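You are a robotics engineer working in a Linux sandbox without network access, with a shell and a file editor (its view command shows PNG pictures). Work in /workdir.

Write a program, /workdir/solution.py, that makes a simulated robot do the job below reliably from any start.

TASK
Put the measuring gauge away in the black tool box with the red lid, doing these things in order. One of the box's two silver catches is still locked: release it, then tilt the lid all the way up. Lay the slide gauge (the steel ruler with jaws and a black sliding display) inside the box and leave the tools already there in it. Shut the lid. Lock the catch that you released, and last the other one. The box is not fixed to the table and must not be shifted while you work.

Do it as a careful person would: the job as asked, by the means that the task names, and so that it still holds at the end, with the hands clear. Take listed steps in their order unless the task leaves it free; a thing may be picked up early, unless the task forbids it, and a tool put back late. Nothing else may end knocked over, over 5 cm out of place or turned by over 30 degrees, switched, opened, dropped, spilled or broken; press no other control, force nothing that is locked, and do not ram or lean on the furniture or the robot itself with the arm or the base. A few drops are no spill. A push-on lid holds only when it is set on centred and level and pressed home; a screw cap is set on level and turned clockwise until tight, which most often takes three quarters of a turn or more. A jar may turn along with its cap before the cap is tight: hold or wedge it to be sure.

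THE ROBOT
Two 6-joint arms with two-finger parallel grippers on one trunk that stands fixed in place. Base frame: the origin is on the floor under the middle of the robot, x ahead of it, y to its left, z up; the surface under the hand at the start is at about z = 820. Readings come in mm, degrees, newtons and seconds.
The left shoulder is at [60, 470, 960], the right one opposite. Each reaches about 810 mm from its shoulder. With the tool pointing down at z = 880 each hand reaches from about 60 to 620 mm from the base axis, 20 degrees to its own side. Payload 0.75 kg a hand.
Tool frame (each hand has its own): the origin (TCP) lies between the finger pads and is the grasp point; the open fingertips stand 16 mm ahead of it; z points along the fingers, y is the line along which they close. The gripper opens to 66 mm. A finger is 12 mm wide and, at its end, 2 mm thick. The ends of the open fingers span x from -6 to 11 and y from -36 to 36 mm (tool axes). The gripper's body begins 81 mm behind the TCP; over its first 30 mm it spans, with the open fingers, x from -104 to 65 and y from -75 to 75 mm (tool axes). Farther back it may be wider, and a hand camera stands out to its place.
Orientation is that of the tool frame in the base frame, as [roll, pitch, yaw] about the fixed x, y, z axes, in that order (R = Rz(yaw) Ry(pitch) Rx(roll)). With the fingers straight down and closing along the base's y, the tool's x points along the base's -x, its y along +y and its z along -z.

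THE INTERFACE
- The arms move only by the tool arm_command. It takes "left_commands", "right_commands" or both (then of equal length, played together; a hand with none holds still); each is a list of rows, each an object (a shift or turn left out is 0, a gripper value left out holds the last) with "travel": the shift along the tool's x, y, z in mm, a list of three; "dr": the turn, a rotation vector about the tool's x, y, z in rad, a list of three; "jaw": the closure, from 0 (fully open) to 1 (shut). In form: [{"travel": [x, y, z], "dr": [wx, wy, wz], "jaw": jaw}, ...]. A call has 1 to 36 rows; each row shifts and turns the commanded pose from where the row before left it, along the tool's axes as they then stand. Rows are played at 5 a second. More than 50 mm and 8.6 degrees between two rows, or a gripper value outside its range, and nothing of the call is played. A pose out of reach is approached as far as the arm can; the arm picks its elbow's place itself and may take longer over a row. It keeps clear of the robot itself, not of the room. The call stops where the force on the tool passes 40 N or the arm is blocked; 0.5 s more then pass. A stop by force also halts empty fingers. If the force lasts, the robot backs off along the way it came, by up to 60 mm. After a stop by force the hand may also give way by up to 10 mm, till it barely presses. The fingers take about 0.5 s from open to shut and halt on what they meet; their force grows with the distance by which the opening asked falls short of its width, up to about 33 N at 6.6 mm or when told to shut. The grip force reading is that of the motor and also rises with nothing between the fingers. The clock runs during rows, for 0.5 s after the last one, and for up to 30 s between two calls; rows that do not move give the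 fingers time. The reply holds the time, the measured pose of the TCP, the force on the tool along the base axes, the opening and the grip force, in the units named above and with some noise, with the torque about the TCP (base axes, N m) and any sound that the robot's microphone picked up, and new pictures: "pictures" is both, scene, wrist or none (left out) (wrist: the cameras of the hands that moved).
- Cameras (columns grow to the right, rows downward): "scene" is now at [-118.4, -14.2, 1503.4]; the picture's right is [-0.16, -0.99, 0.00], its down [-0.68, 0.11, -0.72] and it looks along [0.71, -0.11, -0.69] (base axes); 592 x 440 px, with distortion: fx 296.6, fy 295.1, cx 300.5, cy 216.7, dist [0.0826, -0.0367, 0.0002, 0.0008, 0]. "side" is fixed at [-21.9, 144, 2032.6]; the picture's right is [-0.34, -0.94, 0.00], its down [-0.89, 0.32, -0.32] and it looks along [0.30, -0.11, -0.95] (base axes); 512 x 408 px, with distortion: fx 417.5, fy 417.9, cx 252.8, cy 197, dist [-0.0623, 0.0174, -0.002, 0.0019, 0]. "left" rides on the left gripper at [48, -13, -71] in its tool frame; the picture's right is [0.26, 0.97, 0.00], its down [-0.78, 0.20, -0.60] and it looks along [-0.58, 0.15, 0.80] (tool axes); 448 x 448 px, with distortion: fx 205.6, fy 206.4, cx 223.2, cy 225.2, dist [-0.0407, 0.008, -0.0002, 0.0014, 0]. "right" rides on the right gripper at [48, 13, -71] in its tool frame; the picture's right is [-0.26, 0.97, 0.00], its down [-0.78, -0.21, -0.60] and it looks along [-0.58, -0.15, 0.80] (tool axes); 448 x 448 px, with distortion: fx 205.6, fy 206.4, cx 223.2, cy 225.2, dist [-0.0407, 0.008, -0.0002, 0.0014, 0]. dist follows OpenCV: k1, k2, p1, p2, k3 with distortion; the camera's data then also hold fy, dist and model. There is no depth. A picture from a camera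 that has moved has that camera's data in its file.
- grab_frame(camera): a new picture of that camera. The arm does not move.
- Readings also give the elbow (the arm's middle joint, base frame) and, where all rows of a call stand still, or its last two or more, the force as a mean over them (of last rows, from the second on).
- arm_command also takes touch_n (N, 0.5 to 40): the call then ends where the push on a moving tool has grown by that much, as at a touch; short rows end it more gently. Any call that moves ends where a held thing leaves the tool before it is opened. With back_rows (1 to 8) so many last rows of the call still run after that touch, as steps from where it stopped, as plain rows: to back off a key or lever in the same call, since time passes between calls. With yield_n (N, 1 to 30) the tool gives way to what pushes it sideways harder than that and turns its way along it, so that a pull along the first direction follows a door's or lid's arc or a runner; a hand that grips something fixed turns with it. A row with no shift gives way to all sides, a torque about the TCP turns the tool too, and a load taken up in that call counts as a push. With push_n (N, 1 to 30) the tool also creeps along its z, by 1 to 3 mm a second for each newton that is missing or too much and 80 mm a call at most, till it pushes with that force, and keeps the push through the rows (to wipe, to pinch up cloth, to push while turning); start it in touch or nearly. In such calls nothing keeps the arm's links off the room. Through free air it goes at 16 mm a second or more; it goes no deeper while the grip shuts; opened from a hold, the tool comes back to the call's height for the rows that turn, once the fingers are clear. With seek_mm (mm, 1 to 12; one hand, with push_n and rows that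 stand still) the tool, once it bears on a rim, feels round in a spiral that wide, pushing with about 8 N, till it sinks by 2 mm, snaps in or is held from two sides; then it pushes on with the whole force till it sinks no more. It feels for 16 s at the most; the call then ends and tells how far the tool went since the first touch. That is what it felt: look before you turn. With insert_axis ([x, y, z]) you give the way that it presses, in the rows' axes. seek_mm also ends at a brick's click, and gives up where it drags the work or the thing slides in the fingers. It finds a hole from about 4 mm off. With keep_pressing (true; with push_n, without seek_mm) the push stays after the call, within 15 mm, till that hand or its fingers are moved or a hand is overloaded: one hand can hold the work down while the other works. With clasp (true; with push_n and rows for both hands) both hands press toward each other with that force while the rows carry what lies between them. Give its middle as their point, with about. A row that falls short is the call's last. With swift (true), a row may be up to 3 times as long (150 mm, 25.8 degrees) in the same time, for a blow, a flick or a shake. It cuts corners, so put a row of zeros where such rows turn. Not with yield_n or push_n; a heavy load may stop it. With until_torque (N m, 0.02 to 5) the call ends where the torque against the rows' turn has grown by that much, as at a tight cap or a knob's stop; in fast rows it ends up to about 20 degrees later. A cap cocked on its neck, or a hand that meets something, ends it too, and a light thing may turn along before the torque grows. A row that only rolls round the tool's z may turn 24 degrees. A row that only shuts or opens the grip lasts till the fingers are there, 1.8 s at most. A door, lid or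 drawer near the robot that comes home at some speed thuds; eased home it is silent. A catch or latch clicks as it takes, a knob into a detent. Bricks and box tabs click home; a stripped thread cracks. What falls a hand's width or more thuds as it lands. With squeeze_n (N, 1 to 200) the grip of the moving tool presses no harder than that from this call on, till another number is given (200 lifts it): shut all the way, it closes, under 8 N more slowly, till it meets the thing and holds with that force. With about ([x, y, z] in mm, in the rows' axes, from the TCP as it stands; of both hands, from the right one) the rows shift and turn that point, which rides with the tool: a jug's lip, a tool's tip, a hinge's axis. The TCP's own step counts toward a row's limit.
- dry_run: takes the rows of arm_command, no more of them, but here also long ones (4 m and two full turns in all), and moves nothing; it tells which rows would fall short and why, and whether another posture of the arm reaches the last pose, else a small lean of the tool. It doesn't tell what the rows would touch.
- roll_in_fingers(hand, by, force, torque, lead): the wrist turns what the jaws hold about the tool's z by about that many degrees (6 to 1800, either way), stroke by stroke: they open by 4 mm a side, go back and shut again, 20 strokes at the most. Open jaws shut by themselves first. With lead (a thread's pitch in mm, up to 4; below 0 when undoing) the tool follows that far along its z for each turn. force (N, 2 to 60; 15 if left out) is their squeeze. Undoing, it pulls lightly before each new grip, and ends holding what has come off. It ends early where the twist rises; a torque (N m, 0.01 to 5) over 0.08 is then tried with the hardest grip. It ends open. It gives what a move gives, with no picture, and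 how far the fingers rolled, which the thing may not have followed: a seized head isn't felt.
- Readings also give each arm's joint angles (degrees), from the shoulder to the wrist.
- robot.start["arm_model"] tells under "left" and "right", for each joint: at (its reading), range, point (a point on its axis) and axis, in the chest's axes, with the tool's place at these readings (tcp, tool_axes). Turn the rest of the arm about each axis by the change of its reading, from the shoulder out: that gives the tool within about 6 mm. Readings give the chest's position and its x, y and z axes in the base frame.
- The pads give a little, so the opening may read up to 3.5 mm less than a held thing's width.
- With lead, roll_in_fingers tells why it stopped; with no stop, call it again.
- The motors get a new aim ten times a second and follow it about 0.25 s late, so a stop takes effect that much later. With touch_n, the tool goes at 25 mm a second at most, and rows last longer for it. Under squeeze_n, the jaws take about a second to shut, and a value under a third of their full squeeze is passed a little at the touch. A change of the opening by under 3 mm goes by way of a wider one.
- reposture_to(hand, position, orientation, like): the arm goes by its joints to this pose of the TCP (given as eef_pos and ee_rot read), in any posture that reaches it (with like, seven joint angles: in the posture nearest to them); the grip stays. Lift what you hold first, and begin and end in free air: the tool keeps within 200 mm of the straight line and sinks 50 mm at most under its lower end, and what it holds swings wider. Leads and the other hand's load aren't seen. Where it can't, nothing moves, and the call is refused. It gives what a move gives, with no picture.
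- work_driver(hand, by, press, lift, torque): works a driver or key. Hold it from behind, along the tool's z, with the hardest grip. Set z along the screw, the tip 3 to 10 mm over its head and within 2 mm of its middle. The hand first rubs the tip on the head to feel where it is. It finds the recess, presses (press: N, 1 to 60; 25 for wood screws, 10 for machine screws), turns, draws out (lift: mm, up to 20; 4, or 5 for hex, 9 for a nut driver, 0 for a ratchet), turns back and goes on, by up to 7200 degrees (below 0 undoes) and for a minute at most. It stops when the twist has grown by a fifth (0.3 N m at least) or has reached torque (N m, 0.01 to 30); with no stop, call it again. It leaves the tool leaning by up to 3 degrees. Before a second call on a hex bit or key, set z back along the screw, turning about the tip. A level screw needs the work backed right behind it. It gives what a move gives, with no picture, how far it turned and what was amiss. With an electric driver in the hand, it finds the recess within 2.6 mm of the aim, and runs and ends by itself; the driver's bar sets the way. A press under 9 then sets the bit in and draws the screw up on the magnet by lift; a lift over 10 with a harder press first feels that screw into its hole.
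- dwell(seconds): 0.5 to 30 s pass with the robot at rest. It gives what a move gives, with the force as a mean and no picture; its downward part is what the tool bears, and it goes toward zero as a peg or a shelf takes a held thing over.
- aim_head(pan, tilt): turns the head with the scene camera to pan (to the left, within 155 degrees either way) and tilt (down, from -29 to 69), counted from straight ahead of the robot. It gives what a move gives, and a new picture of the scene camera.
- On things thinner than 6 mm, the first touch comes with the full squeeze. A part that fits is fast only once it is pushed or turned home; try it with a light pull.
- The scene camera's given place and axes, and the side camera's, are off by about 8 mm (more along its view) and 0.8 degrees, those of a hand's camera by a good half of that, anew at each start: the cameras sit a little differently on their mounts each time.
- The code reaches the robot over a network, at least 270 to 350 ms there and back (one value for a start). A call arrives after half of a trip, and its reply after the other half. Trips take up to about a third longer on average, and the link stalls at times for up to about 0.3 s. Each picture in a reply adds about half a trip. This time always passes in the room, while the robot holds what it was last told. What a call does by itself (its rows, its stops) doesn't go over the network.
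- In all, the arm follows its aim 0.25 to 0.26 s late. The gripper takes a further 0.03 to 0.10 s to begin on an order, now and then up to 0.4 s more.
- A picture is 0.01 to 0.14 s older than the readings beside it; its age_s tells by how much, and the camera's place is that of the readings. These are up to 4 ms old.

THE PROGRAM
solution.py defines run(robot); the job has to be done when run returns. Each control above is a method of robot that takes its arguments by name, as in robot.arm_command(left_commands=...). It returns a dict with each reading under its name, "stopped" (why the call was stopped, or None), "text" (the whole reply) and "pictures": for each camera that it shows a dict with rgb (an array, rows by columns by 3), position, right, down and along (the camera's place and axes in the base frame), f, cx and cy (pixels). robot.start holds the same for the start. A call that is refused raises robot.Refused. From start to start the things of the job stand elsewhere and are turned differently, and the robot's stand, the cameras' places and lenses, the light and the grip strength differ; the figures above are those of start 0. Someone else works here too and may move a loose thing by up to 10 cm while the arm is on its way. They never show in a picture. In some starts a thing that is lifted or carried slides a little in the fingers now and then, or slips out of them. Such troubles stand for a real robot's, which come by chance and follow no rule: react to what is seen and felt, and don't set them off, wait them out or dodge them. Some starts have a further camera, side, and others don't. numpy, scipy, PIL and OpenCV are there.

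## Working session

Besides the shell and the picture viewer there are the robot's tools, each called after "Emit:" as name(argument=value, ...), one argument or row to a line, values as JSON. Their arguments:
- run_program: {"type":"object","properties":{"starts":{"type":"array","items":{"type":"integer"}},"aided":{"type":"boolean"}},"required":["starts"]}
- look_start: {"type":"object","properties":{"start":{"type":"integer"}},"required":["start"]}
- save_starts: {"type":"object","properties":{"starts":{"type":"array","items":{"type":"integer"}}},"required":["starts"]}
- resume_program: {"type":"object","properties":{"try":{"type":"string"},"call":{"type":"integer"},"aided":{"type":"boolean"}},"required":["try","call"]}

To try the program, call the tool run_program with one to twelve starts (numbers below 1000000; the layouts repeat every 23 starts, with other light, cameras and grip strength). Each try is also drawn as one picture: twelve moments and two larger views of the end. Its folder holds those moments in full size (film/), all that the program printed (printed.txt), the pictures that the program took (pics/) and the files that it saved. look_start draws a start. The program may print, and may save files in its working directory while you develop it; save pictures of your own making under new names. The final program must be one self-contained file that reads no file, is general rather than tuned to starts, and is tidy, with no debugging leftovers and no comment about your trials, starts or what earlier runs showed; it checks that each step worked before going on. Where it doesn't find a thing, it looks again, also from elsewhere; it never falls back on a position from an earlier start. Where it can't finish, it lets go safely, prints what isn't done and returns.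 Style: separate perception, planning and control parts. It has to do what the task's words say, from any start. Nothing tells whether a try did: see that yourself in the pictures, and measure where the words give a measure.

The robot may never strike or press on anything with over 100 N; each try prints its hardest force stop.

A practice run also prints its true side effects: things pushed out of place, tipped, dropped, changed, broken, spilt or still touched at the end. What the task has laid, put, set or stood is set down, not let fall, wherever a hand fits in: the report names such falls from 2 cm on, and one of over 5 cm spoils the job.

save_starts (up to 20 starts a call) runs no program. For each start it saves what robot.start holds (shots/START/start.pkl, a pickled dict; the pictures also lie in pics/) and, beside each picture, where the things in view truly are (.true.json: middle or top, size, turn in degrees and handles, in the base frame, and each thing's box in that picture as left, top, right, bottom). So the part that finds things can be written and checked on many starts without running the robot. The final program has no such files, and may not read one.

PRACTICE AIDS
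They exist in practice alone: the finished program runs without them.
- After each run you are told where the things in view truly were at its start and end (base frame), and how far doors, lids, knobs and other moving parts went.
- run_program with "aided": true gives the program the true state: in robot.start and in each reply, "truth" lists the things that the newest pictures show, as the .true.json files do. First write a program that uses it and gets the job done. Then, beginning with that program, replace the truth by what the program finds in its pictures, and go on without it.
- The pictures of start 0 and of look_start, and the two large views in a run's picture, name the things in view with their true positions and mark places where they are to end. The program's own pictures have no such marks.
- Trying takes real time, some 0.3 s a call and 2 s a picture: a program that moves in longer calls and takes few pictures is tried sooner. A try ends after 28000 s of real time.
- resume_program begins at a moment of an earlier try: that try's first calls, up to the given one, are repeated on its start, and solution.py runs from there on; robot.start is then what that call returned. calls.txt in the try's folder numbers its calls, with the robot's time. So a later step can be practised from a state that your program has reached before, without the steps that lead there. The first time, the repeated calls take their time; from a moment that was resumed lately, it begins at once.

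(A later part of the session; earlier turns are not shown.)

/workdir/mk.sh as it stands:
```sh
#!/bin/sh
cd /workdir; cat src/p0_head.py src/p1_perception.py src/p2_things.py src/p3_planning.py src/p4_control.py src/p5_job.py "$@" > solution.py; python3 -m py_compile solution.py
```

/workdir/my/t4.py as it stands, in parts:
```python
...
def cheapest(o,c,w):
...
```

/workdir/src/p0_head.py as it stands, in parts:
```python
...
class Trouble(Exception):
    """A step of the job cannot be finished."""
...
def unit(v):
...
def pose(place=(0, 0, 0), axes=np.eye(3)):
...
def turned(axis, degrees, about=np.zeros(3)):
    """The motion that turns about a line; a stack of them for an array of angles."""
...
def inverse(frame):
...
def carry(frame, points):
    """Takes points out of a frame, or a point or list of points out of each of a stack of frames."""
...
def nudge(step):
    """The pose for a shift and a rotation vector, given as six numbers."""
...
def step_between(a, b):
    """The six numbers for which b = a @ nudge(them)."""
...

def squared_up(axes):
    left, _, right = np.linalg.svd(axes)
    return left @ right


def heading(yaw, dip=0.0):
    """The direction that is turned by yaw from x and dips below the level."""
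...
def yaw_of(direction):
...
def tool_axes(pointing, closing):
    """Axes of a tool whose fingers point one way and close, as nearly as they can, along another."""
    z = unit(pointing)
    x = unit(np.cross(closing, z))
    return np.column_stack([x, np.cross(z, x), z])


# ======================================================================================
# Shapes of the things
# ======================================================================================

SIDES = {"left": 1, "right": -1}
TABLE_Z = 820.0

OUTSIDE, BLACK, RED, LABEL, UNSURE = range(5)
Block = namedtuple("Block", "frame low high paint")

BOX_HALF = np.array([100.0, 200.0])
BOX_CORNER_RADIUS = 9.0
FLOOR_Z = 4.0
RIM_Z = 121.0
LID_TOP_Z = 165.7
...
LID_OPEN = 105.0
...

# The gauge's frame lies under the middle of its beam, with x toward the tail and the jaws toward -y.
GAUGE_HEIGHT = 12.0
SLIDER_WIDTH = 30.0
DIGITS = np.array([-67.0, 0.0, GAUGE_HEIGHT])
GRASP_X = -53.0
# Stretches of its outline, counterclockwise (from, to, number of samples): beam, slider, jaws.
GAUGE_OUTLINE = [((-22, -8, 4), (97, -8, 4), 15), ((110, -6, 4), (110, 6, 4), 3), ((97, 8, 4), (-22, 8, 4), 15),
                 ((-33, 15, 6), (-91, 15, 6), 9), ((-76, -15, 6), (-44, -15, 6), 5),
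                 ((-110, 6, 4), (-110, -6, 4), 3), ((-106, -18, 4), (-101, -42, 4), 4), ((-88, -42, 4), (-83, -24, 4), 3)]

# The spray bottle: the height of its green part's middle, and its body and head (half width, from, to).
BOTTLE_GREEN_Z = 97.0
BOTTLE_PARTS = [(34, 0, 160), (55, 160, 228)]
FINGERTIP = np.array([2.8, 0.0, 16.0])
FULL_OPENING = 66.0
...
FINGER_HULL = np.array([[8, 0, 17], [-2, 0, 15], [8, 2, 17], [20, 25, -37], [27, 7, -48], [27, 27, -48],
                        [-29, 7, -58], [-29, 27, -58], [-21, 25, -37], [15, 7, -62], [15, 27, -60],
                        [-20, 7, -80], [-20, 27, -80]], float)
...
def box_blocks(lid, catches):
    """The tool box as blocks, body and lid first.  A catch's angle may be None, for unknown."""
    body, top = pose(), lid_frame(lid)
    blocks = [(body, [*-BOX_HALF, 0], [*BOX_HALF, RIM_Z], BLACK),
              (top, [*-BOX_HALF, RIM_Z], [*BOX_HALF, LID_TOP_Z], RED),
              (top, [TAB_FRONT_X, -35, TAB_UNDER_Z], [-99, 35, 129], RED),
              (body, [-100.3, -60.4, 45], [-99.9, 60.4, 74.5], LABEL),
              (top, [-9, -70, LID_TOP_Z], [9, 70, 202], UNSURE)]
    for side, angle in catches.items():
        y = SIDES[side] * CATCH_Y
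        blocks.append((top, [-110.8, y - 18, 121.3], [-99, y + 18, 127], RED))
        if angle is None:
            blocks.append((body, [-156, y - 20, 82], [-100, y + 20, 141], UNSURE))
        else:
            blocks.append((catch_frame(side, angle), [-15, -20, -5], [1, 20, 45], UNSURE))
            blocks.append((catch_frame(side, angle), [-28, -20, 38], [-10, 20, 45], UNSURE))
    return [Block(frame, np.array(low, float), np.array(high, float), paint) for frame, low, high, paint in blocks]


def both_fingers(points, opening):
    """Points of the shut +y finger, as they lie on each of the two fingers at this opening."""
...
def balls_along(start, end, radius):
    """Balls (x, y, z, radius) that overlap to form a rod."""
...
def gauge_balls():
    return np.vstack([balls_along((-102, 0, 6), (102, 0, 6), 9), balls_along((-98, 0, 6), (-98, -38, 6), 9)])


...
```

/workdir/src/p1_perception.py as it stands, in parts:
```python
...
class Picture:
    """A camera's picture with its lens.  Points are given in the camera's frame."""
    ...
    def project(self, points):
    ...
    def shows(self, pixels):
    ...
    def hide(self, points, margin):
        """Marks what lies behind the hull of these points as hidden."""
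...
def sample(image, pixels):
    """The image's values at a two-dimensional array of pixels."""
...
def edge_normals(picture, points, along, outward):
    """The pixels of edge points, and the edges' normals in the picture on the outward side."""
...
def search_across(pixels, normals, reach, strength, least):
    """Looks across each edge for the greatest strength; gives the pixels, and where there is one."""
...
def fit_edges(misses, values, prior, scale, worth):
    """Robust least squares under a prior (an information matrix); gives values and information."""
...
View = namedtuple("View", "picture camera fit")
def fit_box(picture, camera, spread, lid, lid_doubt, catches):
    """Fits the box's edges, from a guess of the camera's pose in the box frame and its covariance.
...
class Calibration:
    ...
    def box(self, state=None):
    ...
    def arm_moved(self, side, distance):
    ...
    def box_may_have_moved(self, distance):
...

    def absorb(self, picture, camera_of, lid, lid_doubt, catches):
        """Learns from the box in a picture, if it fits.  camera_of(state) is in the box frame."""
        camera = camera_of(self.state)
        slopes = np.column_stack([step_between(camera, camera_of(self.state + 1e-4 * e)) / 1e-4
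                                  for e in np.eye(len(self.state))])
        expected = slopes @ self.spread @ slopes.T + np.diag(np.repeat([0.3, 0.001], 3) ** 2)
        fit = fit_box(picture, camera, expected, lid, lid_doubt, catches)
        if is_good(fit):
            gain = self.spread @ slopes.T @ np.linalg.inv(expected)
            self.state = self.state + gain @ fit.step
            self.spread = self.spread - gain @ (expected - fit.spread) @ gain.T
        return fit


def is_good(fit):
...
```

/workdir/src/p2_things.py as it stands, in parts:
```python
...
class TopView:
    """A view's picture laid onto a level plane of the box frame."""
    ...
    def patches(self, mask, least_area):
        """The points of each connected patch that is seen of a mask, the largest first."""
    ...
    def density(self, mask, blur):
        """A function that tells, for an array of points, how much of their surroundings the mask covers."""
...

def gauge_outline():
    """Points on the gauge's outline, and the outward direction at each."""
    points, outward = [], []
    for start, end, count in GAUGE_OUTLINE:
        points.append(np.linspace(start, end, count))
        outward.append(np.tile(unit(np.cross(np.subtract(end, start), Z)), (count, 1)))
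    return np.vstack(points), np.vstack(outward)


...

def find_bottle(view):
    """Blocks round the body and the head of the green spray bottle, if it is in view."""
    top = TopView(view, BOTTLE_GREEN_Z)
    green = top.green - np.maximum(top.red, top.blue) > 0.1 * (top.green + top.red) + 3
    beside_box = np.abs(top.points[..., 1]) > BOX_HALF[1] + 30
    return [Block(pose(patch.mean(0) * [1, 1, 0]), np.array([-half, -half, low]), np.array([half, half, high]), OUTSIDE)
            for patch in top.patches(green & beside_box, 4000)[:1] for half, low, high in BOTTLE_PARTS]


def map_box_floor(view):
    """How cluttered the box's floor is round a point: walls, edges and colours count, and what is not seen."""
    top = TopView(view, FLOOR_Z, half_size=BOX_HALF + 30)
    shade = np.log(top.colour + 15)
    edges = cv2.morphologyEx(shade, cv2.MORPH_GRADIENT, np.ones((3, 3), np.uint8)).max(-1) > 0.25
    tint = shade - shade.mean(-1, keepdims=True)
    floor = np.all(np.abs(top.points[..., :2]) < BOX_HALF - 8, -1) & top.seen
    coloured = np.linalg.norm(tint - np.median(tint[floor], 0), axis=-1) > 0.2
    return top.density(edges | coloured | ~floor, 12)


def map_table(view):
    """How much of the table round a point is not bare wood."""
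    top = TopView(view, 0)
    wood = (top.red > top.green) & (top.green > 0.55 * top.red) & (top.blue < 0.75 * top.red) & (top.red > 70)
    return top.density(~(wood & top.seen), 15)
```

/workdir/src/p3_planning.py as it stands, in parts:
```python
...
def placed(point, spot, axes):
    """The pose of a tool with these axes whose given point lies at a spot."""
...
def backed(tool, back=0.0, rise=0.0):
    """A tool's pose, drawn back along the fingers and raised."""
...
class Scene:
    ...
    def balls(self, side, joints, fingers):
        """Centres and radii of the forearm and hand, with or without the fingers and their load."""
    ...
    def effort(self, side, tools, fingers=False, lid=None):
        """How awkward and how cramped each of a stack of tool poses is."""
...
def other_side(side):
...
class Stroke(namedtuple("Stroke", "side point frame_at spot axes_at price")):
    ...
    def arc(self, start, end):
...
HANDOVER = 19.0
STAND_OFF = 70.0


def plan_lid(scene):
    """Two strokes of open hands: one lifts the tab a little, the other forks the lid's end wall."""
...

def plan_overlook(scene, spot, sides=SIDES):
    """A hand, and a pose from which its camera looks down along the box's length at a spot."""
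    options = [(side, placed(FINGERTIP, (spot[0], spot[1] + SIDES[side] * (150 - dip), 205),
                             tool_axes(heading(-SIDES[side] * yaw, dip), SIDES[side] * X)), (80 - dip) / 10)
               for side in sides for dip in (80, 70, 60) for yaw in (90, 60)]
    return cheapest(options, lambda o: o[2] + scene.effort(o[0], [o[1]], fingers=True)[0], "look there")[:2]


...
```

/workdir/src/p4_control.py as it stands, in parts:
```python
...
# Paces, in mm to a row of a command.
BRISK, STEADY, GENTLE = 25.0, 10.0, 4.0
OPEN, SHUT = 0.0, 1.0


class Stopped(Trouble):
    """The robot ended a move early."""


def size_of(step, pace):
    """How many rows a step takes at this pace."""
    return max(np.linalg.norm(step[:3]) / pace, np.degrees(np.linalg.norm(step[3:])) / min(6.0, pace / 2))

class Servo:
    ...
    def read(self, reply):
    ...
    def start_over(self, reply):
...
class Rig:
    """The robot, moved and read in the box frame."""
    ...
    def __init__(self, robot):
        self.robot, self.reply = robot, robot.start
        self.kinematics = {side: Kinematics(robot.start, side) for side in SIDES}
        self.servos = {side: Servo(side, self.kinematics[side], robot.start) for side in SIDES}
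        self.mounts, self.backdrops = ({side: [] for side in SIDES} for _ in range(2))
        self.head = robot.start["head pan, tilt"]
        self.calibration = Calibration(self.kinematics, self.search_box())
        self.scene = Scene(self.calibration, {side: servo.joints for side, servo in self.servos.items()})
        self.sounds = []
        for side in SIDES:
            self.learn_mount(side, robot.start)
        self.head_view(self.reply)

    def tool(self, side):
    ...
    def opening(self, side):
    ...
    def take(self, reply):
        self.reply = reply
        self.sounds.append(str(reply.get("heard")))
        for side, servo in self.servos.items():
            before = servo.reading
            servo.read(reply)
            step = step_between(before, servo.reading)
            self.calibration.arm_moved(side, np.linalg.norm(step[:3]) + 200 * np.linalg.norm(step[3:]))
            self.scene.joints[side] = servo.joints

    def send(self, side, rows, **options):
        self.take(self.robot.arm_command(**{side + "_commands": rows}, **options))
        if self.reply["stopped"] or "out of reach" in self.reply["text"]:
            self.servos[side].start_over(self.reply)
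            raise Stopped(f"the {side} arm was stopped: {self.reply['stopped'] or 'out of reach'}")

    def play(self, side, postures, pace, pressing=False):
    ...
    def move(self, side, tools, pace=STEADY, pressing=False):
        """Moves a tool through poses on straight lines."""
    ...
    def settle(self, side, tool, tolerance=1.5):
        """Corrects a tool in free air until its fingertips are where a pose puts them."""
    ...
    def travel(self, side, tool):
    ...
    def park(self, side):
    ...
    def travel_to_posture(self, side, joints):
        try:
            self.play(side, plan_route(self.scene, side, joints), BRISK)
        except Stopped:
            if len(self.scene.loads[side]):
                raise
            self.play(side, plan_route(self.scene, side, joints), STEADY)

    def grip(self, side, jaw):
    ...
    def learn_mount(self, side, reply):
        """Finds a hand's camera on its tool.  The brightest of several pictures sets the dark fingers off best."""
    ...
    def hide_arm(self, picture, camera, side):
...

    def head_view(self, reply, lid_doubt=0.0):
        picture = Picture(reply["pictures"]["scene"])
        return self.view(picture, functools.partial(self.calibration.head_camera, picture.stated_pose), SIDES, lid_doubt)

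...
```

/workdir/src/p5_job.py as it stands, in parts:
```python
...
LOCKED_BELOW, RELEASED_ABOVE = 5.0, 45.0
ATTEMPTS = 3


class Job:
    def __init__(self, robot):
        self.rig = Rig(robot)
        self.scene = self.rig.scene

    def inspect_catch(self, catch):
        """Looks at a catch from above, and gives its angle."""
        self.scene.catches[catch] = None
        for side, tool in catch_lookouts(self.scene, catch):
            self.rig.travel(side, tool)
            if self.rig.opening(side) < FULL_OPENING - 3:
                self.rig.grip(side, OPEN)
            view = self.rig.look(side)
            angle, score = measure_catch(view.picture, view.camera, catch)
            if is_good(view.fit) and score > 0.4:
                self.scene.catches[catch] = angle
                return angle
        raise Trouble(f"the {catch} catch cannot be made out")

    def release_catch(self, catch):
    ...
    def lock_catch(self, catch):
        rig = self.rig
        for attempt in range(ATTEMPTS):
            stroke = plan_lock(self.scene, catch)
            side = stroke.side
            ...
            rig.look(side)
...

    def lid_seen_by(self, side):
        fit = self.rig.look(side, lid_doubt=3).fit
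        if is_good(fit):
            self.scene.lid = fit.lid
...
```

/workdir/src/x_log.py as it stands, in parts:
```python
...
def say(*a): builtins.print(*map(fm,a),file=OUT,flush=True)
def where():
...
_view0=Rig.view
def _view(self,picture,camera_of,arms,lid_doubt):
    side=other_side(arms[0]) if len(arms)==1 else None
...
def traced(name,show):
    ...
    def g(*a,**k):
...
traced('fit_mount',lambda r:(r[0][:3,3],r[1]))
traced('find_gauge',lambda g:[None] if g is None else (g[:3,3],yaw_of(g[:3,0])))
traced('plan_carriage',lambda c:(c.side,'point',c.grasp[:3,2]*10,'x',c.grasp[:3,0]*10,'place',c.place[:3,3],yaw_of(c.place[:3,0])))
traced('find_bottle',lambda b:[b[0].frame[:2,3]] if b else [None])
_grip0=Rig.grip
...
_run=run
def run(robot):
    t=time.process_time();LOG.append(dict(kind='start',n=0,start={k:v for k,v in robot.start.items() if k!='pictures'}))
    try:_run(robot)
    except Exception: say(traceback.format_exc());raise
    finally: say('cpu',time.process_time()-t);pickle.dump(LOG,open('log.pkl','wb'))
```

```bash
cd /workdir && python3 - <<'E'
import re
def sub(path,old,new):
    s=open(path).read();assert s.count(old)==1,(path,old[:50],s.count(old));open(path,'w').write(s.replace(old,new))
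def between(path,a,b,new):
    s=open(path).read();i=s.index(a);j=s.index(b,i) if b else len(s);open(path,'w').write(s[:i]+new+s[j:])
open('my/ed.py','w').write('''def sub(path,old,new):
    path='/workdir/src/'+path+'.py';s=open(path).read();assert s.count(old)==1,(path,old[:50],s.count(old));open(path,'w').write(s.replace(old,new))
def between(path,a,b,new):
    path='/workdir/src/'+path+'.py';s=open(path).read();i=s.index(a);j=s.index(b,i) if b else len(s);open(path,'w').write(s[:i]+new+s[j:])
P0,P1,P2,P3,P4,P5='p0_head','p1_perception','p2_things','p3_planning','p4_control','p5_job'
''')
exec(open('my/ed.py').read())
between(P0,"# The gauge's frame lies","# The spray bottle",'''# The gauge's frame lies under the middle of its beam, with x toward the tail and the jaws toward -y.
DIGITS = np.array([-64.0, 0.0, 12.0])
SLIDER_WIDTH = 32.0
GRASP_X = -56.0
# Its edges run counterclockwise round their parts.
DISPLAY_EDGES = rectangle(-86.5, -41.5, 8.2, 12)
SLIDER_EDGES = rectangle(-92, -26, 15.5, 10)
SCALE_EDGES = rectangle(-24, 98, 5, 4.3)[::2]
BEAM_EDGES = rectangle(-24, 102, 7.9, 4.3)[::2]
JAW_EDGES = [((-110, -10, 4), (-102, -48, 4)), ((-90, -48, 4), (-82, -16, 4))]

''')
sub(P0,'''    return np.column_stack([x, np.cross(z, x), z])
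''','''    return np.column_stack([x, np.cross(z, x), z])


def rectangle(x_from, x_to, half_width, z):
    corners = [(x_from, -half_width, z), (x_to, -half_width, z), (x_to, half_width, z), (x_from, half_width, z)]
    return list(itertools.pairwise(corners + corners[:1]))


def points_on(edges, spacing):
    """Points along level edges, with the direction of the edge and the one to its right."""
    lines = [np.linspace(a, b, int(np.linalg.norm(np.subtract(b, a)) / spacing) + 2)[1:-1] for a, b in edges]
    along = unit(np.vstack([np.gradient(line, axis=0) for line in lines]))
    return np.vstack(lines), along, np.cross(along, Z)
''')
sub(P0,'''              (top, [-9, -70, LID_TOP_Z], [9, 70, 202], UNSURE)]''','''              (top, [-9, -70, LID_TOP_Z], [9, 70, 202], UNSURE),
              (top, [96, -190, RIM_Z - 0.2], [100.2, 190, 126], UNSURE)]''')
sub(P0,'balls_along((-98, 0, 6), (-98, -38, 6), 9)','balls_along((-96, 0, 6), (-96, -42, 6), 9)')
between(P1,"    def absorb(","        if is_good(fit):",'''    def absorb(self, picture, camera_of, lids, lid_doubt, catches):
        """Learns from the box in a picture, if it fits with one of these angles of the lid.

        camera_of(state) gives the camera's pose in the box frame.
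        """
        camera = camera_of(self.state)
        slopes = np.column_stack([step_between(camera, camera_of(self.state + 1e-4 * e)) / 1e-4
                                  for e in np.eye(len(self.state))])
        expected = slopes @ self.spread @ slopes.T + np.diag(np.repeat([0.3, 0.001], 3) ** 2)
        fit = max((fit_box(picture, camera, expected, lid, lid_doubt, catches) for lid in lids),
                  key=lambda fit: fit.share * fit.count)
''')
between(P2,"def gauge_outline():","def find_bottle",'''def match_gauge(view, digits, yaws):
    """The rough pose of a gauge whose digits show in the direction of a point, and how well it suits the picture."""
    picture, to_eye = view.picture, view.camera[:3, 3] - digits
    points, _, outward = points_on(DISPLAY_EDGES + SLIDER_EDGES + BEAM_EDGES + JAW_EDGES, 6)
    pixel_size = np.linalg.norm(to_eye) / picture.focal[0]
    best, steps = np.zeros(3), np.arange(-3, 4)
    for gap, *changes in ((3, yaws, [0], 0.05 * steps[1:]), (2, 2 * steps, 6 * steps, 0.02 * steps),
                          (1.2, steps, 2 * steps, 0.01 * steps)):
        tried = best + list(itertools.product(*changes))
        yaw, pitch, nearer = tried.T
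        trials = pose(digits + nearer[:, None] * to_eye) @ turned(Z, yaw) @ turned(Y, pitch) @ pose(-DIGITS)
        across = outward * np.clip(1.5 * pixel_size, gap, 5)
        pixels = [picture.project(carry(inverse(view.camera) @ trials, points + k * across)) for k in (-1, 1, 3)]
        inside, outside, beyond = (np.log(sample(picture.colour, p) + 15) for p in pixels)
        contrast = np.linalg.norm(inside - outside, axis=-1) - 0.5 * np.linalg.norm(outside - beyond, axis=-1)
        seen = np.all([picture.shows(p) for p in pixels], 0)
        scores = np.sum(np.tanh(contrast / 0.4).clip(0) * seen, 1) / (seen.sum(1) + 0.25 * len(points))
        scores -= pixel_size ** 2 * (0.2 * np.abs(nearer) + 0.002 * np.abs(pitch))
        best = tried[scores.argmax()]
    return trials[scores.argmax()], scores.max()


def fit_gauge(view, gauge):
    """Refines the gauge's pose by its sharp edges.  Display and scale are darker than what is round them."""
    picture, guess = view.picture, inverse(view.camera) @ gauge @ pose(DIGITS)
    points, along, outward = points_on(DISPLAY_EDGES + SCALE_EDGES + BEAM_EDGES, 3)
    dark_inside = np.arange(len(points))[:, None] < len(points_on(DISPLAY_EDGES + SCALE_EDGES, 3)[0])

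    def strength(pixels, normals):
        step = sample(picture.colour, pixels + normals) - sample(picture.colour, pixels - normals)
        return np.where(dark_inside, step.mean(-1), np.abs(step).mean(-1))

    def in_camera(values):
        return guess @ nudge(values) @ pose(-DIGITS)

    values, prior = np.zeros(6), np.diag(np.repeat([6, 0.05], 3) ** -2)
    for reach in (np.array([3.5, 3.5, 2.5, 1.8, 1.3, 1]) * picture.focal[0] / np.linalg.norm(guess[:3, 3])).clip(2):
        frame = in_camera(values)
        pixels, normals = edge_normals(picture, carry(frame, points), *(np.array([along, outward]) @ frame[:3, :3].T))
        found, good = search_across(pixels, normals, reach, strength, 3)
        good &= picture.shows(pixels)

        def misses(trial):
            return np.sum((picture.project(carry(in_camera(trial), points)) - found) * normals, 1)[good]

        values = fit_edges(misses, values, prior, reach / 4, 0.5)[0]
    return view.camera @ in_camera(values)


def find_digits(view, height):
    """Where the picture shows the glowing cyan of the gauge's digits, on a level plane."""
    top = TopView(view, height)
    cyan = np.minimum(top.green, top.blue) - top.red - np.abs(top.green - top.blue) / 2
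    glowing = cv2.dilate((cyan > 0.1 * (top.green + top.red) + 8).astype(np.uint8), np.ones((3, 3), np.uint8))
    return [patch.mean(0) for patch in top.patches(glowing > 0, 120) if np.ptp(patch, axis=0).max() < 70]


def find_gauge(view, height=DIGITS[2], yaws=range(0, 360, 2)):
    """The pose of the gauge, if it is seen with its digits at about this height; or None."""
    matches = [match_gauge(view, digits, yaws) for digits in find_digits(view, height)[:4]]
    gauge, score = max(matches, key=lambda match: match[1], default=(None, 0))
    if score < 0.3:
        return None
    is_near = np.linalg.norm(carry(gauge, DIGITS) - view.camera[:3, 3]) < 1.5 * view.picture.focal[0]
    return fit_gauge(view, gauge) if is_near else gauge


def is_in_box(gauge):
    points = carry(gauge, gauge_balls()[:, :3])
    return bool(np.all(np.abs(points) < [*BOX_HALF, RIM_Z - 10]))


''')
between(P2,"def map_box_floor","def map_table",'''def map_box_floor(view):
    """How cluttered the box is round a point, on its floor or just above.

    Walls, edges and colours count as clutter, and so does what is not seen.
    """
    clutter = False
    for height in (FLOOR_Z + 20, FLOOR_Z):
        top = TopView(view, height, half_size=BOX_HALF + 30)
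        shade = np.log(top.colour + 15)
        edges = cv2.morphologyEx(shade, cv2.MORPH_GRADIENT, np.ones((3, 3), np.uint8)).max(-1) > 0.25
        tint = shade - shade.mean(-1, keepdims=True)
        floor = np.all(np.abs(top.points[..., :2]) < BOX_HALF - 8, -1) & top.seen
        coloured = np.linalg.norm(tint - np.median(tint[floor], 0), axis=-1) > 0.2
        clutter = clutter | edges | coloured | ~floor
    return top.density(clutter, 12)


''')
between(P3,"def plan_overlook",None,'''def plan_overlook(scene, spot, mounts, handier):
    """A hand, and a pose from which its camera looks down on a spot as steeply as it can."""
    options = []
    for side, yaw, dip, flip in itertools.product(SIDES, (90, 60, 30, 0), (85, 72, 60), (90, -90)):
        axes = tool_axes(heading(-SIDES[side] * yaw, dip), heading(flip - SIDES[side] * yaw))
        sight = axes @ mounts[side][:3, 2]
        if sight[2] < -0.6:
            tool = placed(mounts[side][:3, 3], (*spot, 0) + 0.6 * OVERLOOK_Z * (sight / sight[2] - Z) + OVERLOOK_Z * Z, axes)
            options.append((side, tool, 10 * (1 + sight[2]) + (90 - yaw) / 30 + 2 * (side != handier)))
    return cheapest(options, lambda o: o[2] + scene.effort(o[0], [o[1]], fingers=True)[0], "look there")[:2]


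# How far a hand stays back along its fingers, and how far up, before it closes in.
HOVER = (60.0, 15.0)
OVER_THE_RIM = (110.0, 55.0)
OVER_THE_FLOOR = (0.0, 38.0)
RELAY_PRICE = 14.0

Places = namedtuple("Places", "poses prices approach")
Carriage = namedtuple("Carriage", "side grasp places")


def gauge_grasps():
    """Tool poses in the gauge's frame that pinch its slider, and a price for each."""
    tilt, lean, flip = np.transpose(list(itertools.product(range(-30, 31, 10), (0, 12, -12), (0, 180))))
    height = 1.5 + 0.08 * np.abs(tilt) + 0.3 * np.abs(lean)
    tools = (pose(GRASP_X * X + height[:, None] * Z) @ turned(X, lean) @ turned(Y, tilt) @ turned(Z, flip)
             @ placed(FINGERTIP, (0, 0, 0), tool_axes(-Z, Y)))
    flat_view = (-tools[:, 2, 0]).clip(0)
    return tools, (tilt / 20) ** 2 + np.abs(lean) / 3 + 3 * flat_view


def freest(spots, yaws, clutter, count):
    """The poses of the gauge in which least lies under it, and a price for each."""
    poses = (pose(list(spots))[:, None] @ turned(Z, yaws)).reshape(-1, 4, 4)
    under = clutter(carry(poses, gauge_balls()[:, :3]))
    prices = 50 * under.mean(1) + 35 * under.max(1)
    best = np.argsort(prices)[:count]
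    return poses[best], prices[best]


def places_in_box(clutter):
    poses, prices = map(np.concatenate, zip(*(
        freest(itertools.product(range(-20, 21, 5), range(-70, 71, 10), [FLOOR_Z]), np.arange(-12, 13, 4) + yaw,
               clutter, 40) for yaw in (90, -90))))
    return Places(poses, prices - prices.min(), OVER_THE_RIM)


def places_on_table(clutter):
    spots = itertools.product(range(-260, 61, 40), range(-400, 401, 50), [0])
    return Places(*freest(spots, np.arange(0, 360, 45), clutter, 150), HOVER)


def reach_efforts(scene, side, poses, grasps, approach):
    """What it costs a hand to get to the gauge, indexed by its pose and by the grasp."""
    tools = (poses[:, None] @ grasps).reshape(-1, 4, 4)
    cost = np.zeros(len(tools))
    for stage in ((0, 0), OVER_THE_FLOOR, approach):
        fine = np.isfinite(cost)
        cost[fine] = np.maximum(cost[fine], scene.effort(side, backed(tools[fine], *stage)))
    return cost.reshape(len(poses), len(grasps))


def plan_carriage(scene, gauge, in_box, on_table):
    """Which hand takes the gauge, how, and where to: into the box, or else to the table within better reach."""
    grasps, grasp_prices = gauge_grasps()

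    def efforts(poses, approach):
        return np.array([reach_efforts(scene, side, poses, grasps, approach) for side in SIDES])

    def best(costs, places):
        costs = costs + places.prices[:, None]
        hand, _, grasp = np.unravel_index(costs.argmin(), costs.shape)
        return costs.min(), Carriage(list(SIDES)[hand], grasps[grasp], places)

    taking = efforts(gauge[None], HOVER) + grasp_prices
    laying = efforts(in_box.poses, in_box.approach)
    options = [best(taking + laying, in_box)]
    if options[0][0] > RELAY_PRICE:
        relaying = efforts(on_table.poses, on_table.approach)
        onward = (relaying + grasp_prices + (laying + in_box.prices[:, None]).min(1, keepdims=True)).min((0, 2))
        options.append(best(taking + relaying, on_table._replace(prices=on_table.prices + onward + RELAY_PRICE)))
    return cheapest(options, lambda option: option[0], "carry the gauge")[1]


def plan_laying(scene, side, grasp, choices):
    """Where the gauge goes as it is held, and the approach: the best of the first places that offer any."""
    for places in choices:
        costs = places.prices + reach_efforts(scene, side, places.poses, grasp[None], places.approach)[:, 0]
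        if np.isfinite(costs).any():
            return places.poses[costs.argmin()], places.approach
    raise Trouble("there is no place to lay the gauge down as it is held")


''')
sub(P3,"STAND_OFF = 70.0\n","STAND_OFF = 70.0\nOVERLOOK_Z = 290.0\n")
between(P4,"    def head_view(",None,'''    def head_view(self, lids=()):
        picture = Picture(self.reply["pictures"]["scene"])
        return self.view(picture, functools.partial(self.calibration.head_camera, picture.stated_pose), SIDES, lids)

    def look_with_head(self, spot, lids=()):
        x, y, z = carry(self.calibration.box(), spot) - self.robot.start["pictures"]["scene"]["position"]
        self.take(self.robot.aim_head(pan=yaw_of((x, y)), tilt=min(yaw_of((np.hypot(x, y), -z)), 65.0)))
        return self.head_view(lids)

    def look(self, side, lids=()):
        self.send(side, [self.STILL], pictures="wrist")
        if self.opening(side) > FULL_OPENING - 3 and len(self.mounts[side]) < 3:
            self.learn_mount(side, self.reply)
        picture, mount = Picture(self.reply["pictures"][side]), self.mount(side)
        for hull in both_fingers(FINGER_HULL, self.opening(side)):
            picture.hide(carry(inverse(mount), hull), 5)

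        def camera_of(state=None):
            return self.calibration.tool(side, self.servos[side].joints, state) @ mount

        return self.view(picture, camera_of, [other_side(side)], lids)

    def view(self, picture, camera_of, arms_in_view, lids):
        """Lets the calibration learn from a picture.  Given angles near which the lid may be, it measures that too."""
        for side in arms_in_view:
            self.hide_arm(picture, camera_of(), side)
        fit = self.calibration.absorb(picture, camera_of, lids or [self.scene.lid], 3.0 * bool(lids),
                                      self.scene.catches)
        return View(picture, camera_of(), fit)


''')
sub(P4,"        self.head_view(self.reply)\n","        self.head_view()\n")
between(P5,"class Job:","    def inspect_catch",'''class LidHand:
    """An open hand that carries the lid along a stroke.  Its angle is None while it is clear of the lid."""

    def __init__(self, rig, stroke):
        self.rig, self.stroke, self.side = rig, stroke, stroke.side
        self.angle = None

    def wait_at(self, angle):
        self.rig.travel(self.side, self.stroke.at(angle, STAND_OFF))

    def engage(self, angle):
        """Slides the fingers round the lid from their place of waiting."""
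        rig, side, at = self.rig, self.side, self.stroke.at
        rig.move(side, [at(angle, 45)])
        rig.look(side, [rig.scene.lid] * (0 < rig.scene.lid < LID_OPEN))
        rig.move(side, [at(angle, 38)], GENTLE)
        rig.settle(side, at(angle, 38), 2.5)
        self.angle = angle
        rig.move(side, [at(angle, 8)], EASY)
        rig.move(side, [at(angle)], GENTLE)

    def swing(self, end):
        for angle in np.linspace(self.angle, end, int(abs(end - self.angle) / 15) + 3)[1:]:
            self.rig.move(self.side, self.stroke.arc(self.angle, angle), EASY)
            self.angle = angle
        self.rig.settle(self.side, self.stroke.at(end), 5)

    def leave(self):
        self.rig.move(self.side, [self.stroke.at(self.angle, STAND_OFF)])
        self.angle = None


class Job:
    def __init__(self, robot):
        self.rig = Rig(robot)
        self.scene = self.rig.scene
        self.lifter = self.fork = None
        self.grasp = None

''')
between(P5,"    def lid_seen_by",None,'''    def measure_lid(self, side, *likely):
        """Looks which of the likely angles the lid is near, and gives its angle."""
        fit = self.rig.look(side, likely).fit
        if not is_good(fit):
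            fit = self.rig.look_with_head((0, 0, RIM_Z), likely).fit
        if not is_good(fit):
            raise Trouble("the lid cannot be made out")
        self.scene.lid = 0.0 if fit.lid < 2 else LID_OPEN if fit.lid > LID_OPEN - 5 else float(fit.lid)
        return self.scene.lid

    def open_lid(self):
        lifter, fork = self.lifter, self.fork = [LidHand(self.rig, stroke) for stroke in plan_lid(self.scene)]
        for hand, angle in ((fork, HANDOVER), (lifter, -PLAY)):
            hand.wait_at(angle)
            self.rig.look(hand.side)
        lifter.engage(-PLAY)
        lifter.swing(HANDOVER)
        if self.measure_lid(fork.side, HANDOVER, 0) < HANDOVER - 7:
            raise Trouble("the lid does not come up")
        fork.engage(self.scene.lid)
        lifter.swing(HANDOVER - 7)
        lifter.leave()
        fork.swing(LID_OPEN)
        fork.leave()
        self.rig.calibration.box_may_have_moved(2)
        if self.measure_lid(fork.side, LID_OPEN, 0) != LID_OPEN:
            raise Trouble("the lid does not stay open")

    def shut_lid(self):
        lifter, fork = self.lifter, self.fork = [LidHand(self.rig, stroke) for stroke in plan_lid(self.scene)]
        self.rig.park(lifter.side)
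        fork.wait_at(LID_OPEN)
        self.rig.look(fork.side)
        lifter.wait_at(HANDOVER - 7)
        fork.engage(LID_OPEN)
        fork.swing(HANDOVER)
        angle = self.measure_lid(lifter.side, HANDOVER - 4, 0, LID_OPEN)
        if not 0 < angle < 2 * HANDOVER:
            raise Trouble("the lid has not followed the hand")
        lifter.engage(angle - PLAY)
        lifter.swing(angle + 4)
        fork.leave()
        lifter.swing(-PLAY)
        lifter.leave()
        self.rig.calibration.box_may_have_moved(2)
        if self.measure_lid(lifter.side, 0) != 0:
            raise Trouble("the lid does not go down fully")

    def overlook(self, spot, handier):
        side, tool = plan_overlook(self.scene, spot, {side: self.rig.mount(side) for side in SIDES}, handier)
        self.rig.park(other_side(side))
        self.rig.travel(side, tool)
        return self.rig.look(side)

    def views_of_table(self, side):
        """Ever more views in which the gauge may show, beginning with that of a hand which was near it."""
        rig = self.rig
        if side:
            yield rig.look(side)
        for side in SIDES:
            rig.park(side)
        for y in (-300, 300):
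            yield rig.look_with_head((0, y, 0))
        for x, y in ((0, 0), (-80, -400), (80, -330), (-200, -100), (-200, 100), (-80, 330)):
            try:
                yield self.overlook((x, y), "left" if y > 0 else "right")
            except Trouble:
                continue

    def search_gauge(self, side=None):
        """The gauge's pose, and the view in which it was found."""
        for view in self.views_of_table(side):
            gauge = find_gauge(view)
            if gauge is not None:
                return gauge, view
        raise Trouble("the gauge is nowhere to be seen")

    def hold(self, side, grasp):
        """Notes how a hand holds the gauge; None if it does not."""
        self.grasp, balls = grasp, gauge_balls()
        self.scene.loads[side] = balls[:0] if grasp is None else np.c_[carry(inverse(grasp), balls[:, :3]), balls[:, 3]]

    def pick(self, side, grasp, gauge):
        """Takes the gauge up, unless it turns out to lie elsewhere."""
        rig = self.rig
        rig.park(other_side(side))
        rig.travel(side, backed(gauge @ grasp, *HOVER))
        for rise, leeway, pace in ((24, 40, STEADY), (4, 15, GENTLE), (-2, 8, GENTLE)):
            seen = find_gauge(rig.look(side), carry(gauge, DIGITS)[2])
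            if seen is None or apart(gauge @ grasp, seen @ grasp) > leeway:
                break
            gauge = seen
            rig.move(side, [backed(gauge @ grasp, rise=rise)], pace, pressing=rise < 0)
        else:
            rig.grip(side, SHUT)
            if abs(rig.opening(side) - SLIDER_WIDTH) < 5:
                self.hold(side, grasp)
            else:
                rig.grip(side, OPEN)
            rig.move(side, [backed(gauge @ grasp, rise=15)], GENTLE)
        rig.move(side, [backed(gauge @ grasp, *HOVER)])
        return self.grasp is not None

    def check_grasp(self, side):
        """Looks how the gauge now sits in the fingers, and tells whether that is much as it was."""
        rig, before = self.rig, self.grasp
        view, expected = rig.look(side), rig.tool(side) @ inverse(before)
        seen = find_gauge(view, carry(expected, DIGITS)[2], yaw_of(expected[:3, 0]) + np.arange(-12, 13, 2))
        if seen is not None and np.linalg.norm(carry(inverse(seen) @ rig.tool(side), FINGERTIP) - DIGITS) < 45:
            self.hold(side, inverse(seen) @ rig.tool(side))
        return apart(before, self.grasp) < 15

    def lay(self, side, choices):
        """Sets the gauge down on one of the places, and draws the hand back."""
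        rig = self.rig
        self.check_grasp(side)
        for _ in range(ATTEMPTS):
            place, approach = plan_laying(self.scene, side, self.grasp, choices)
            rig.travel(side, backed(place @ self.grasp, *approach))
            if self.check_grasp(side):
                break
        rig.move(side, [backed(place @ self.grasp, *OVER_THE_FLOOR)])
        self.check_grasp(side)
        tool = place @ self.grasp
        rig.move(side, [backed(tool, rise=10)], GENTLE)
        rig.move(side, [backed(tool, rise=-6)], GENTLE, pressing=True)
        self.hold(side, None)
        rig.grip(side, AJAR)
        rig.move(side, [backed(tool, *OVER_THE_FLOOR)], EASY)
        rig.move(side, [backed(tool, *approach)])
        rig.grip(side, OPEN)

    def stow_gauge(self):
        gauge, view = self.search_gauge()
        self.scene.tall_things, on_table = find_bottle(view), places_on_table(map_table(view))
        in_box = places_in_box(map_box_floor(self.overlook((-10, 0), "left" if gauge[1, 3] > 0 else "right")))
        for _ in range(10):
            side, grasp, places = plan_carriage(self.scene, gauge, in_box, on_table)
            try:
                laid = self.pick(side, grasp, gauge)
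                if laid:
                    self.lay(side, (places, on_table))
            except Slipped:
                laid = False
                self.hold(side, None)
                self.rig.grip(side, OPEN)
            gauge, _ = self.search_gauge(side)
            if laid and is_in_box(gauge):
                return
        raise Trouble("the gauge cannot be got into the box")


''')
sub(P5,"ATTEMPTS = 3\n","PLAY = 3.0\nATTEMPTS = 3\n")
sub(P5,'''        self.scene.catches[catch] = None
        for side, tool in catch_lookouts''','''        self.scene.catches[catch] = None
        self.rig.park(other_side(catch))
        for side, tool in catch_lookouts''')
sub(P5,'''        for attempt in range(ATTEMPTS):
            stroke = plan_lock''','''        rig.park(other_side(catch))
        for attempt in range(ATTEMPTS):
            stroke = plan_lock''')
sub(P4,'''BRISK, STEADY, GENTLE = 25.0, 10.0, 4.0
OPEN, SHUT = 0.0, 1.0
''','''BRISK, STEADY, EASY, GENTLE = 25.0, 10.0, 6.0, 4.0
OPEN, AJAR, SHUT = 0.0, 0.3, 1.0
''')
sub(P4,'''    """The robot ended a move early."""
''','''    """The robot ended a move early."""


class Slipped(Trouble):
    """A hand has lost what it held."""
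''')
sub(P4,'''        if self.reply["stopped"] or "out of reach" in self.reply["text"]:
            self.servos[side].start_over(self.reply)
            raise Stopped(f"the {side} arm was stopped: {self.reply['stopped'] or 'out of reach'}")
''','''        reason = self.reply["stopped"] or ("out of reach" if "out of reach" in self.reply["text"] else None)
        if reason:
            self.servos[side].start_over(self.reply)
        if len(self.scene.loads[side]) and self.opening(side) < 8:
            raise Slipped(f"the gauge slipped out of the {side} hand")
        if reason:
            raise Stopped(f"the {side} arm was stopped: {reason}")
''')
sub(P4,'''            if len(self.scene.loads[side]):
                raise
''','')
sub(P4,'''            step = step_between(before, servo.reading)
            self.calibration.arm_moved(side, np.linalg.norm(step[:3]) + 200 * np.linalg.norm(step[3:]))
''','''            self.calibration.arm_moved(side, apart(before, servo.reading))
''')
sub(P0,'''def squared_up''','''def apart(a, b):
    """How far two poses differ, in mm; a turn counts as at the end of a 100 mm lever."""
    step = step_between(a, b)
    return np.linalg.norm(step[:3]) + 100 * np.linalg.norm(step[3:])


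def squared_up''')
sub('x_log',"def _view(self,picture,camera_of,arms,lid_doubt):","def _view(self,picture,camera_of,arms,lid_doubt):")
between('x_log',"traced('find_gauge'","traced('find_bottle'","""traced('find_gauge',lambda g:[None] if g is None else (carry(g,DIGITS),yaw_of(g[:3,0]),'tilt',np.degrees(g[2,:2])))
traced('plan_carriage',lambda c:(c.side,'point',c.grasp[:3,2]*10,'x',c.grasp[:3,0]*10,'to',c.places.approach))
traced('plan_laying',lambda c:(c[0][:3,3],yaw_of(c[0][:3,0])))
_hold0=Job.hold
def _hold(self,side,g):
    _hold0(self,side,g)
    if g is not None: say('    hold tip',carry(g,FINGERTIP),'point',np.degrees(np.arcsin(g[:2,2])))
Job.hold=_hold
""")
open('src/e8.py','w').write('''def run(robot):
    j=Job(robot)
    j.inspect_catch('right');j.inspect_catch('left');j.release_catch('left')
    j.open_lid();j.stow_gauge();j.shut_lid();j.lock_catch('left');j.lock_catch('right');j.rig.park('right')
''')
E
./mk.sh src/e8.py src/x_log.py; cat my/t4.py
```

```text
exec(open('my/t_plan.py').read().split("if __name__")[0].replace("'p3_planning'","'p2_things','p3_planning'"))
L=pickle.load(open('runs/007_start0/log.pkl','rb'));e=L[91];P=Picture(e['r']['pictures']['right']);M=e['M']['right']
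for h in both_fingers(FINGER_HULL,66):P.hide(carry(inverse(M),h),5)
v=View(P,e['tool']['right']@M,None);floor=map_box_floor(v);tv=TopView(v,4,half_size=BOX_HALF+30,cell=1)
ims=[tv.colour[...,::-1].astype(np.uint8),cv2.cvtColor((floor(tv.points)*255).astype(np.uint8),cv2.COLOR_GRAY2BGR)]
c0=cheapest
def cheapest(o,c,w):
    o=list(o)
    if 'gauge' in w: print('   costs',[round(float(x[0]),1) for x in o],end=' ')
    return c0(o,c,w)
for s in range(23):
    sc,T,b=make(s);sc.lid=105;sc.catches={'left':70,'right':70};g=T['slide gauge'];t=time.time()
    r=pickle.load(open(f'shots/{s}/start.pkl','rb'));P=Picture(r['pictures']['scene']);hv=View(P,pose(-b)@P.stated_pose,None);table=map_table(hv)
    if s==15: tv=TopView(hv,0,cell=1720/460);ims+=[tv.colour[:460,:,::-1].astype(np.uint8),cv2.cvtColor((table(tv.points)*255).astype(np.uint8),cv2.COLOR_GRAY2BGR)[:460]]
    G=pose(np.array([*g['centre'][:2],820])-b)@turned(Z,g['yaw'])@pose([0,19,0])
    c=plan_carriage(sc,G,floor,table);o=plan_overlook(sc,(-10,0))
    print(s,b[:2],c.side,c.grasp[:3,2].round(2),c.grasp[0,0].round(),c.place[:3,3],round(yaw_of(c.place[:3,0])),np.degrees(sc.calibration.joints_for(c.side,[G@c.grasp,c.place@c.grasp]))[:,2:].round().astype(int).tolist(),o[0],o[1][:3,2].round(1),'%.1fs'%(time.time()-t))
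cv2.imwrite('my/a.png',np.hstack(ims))
```

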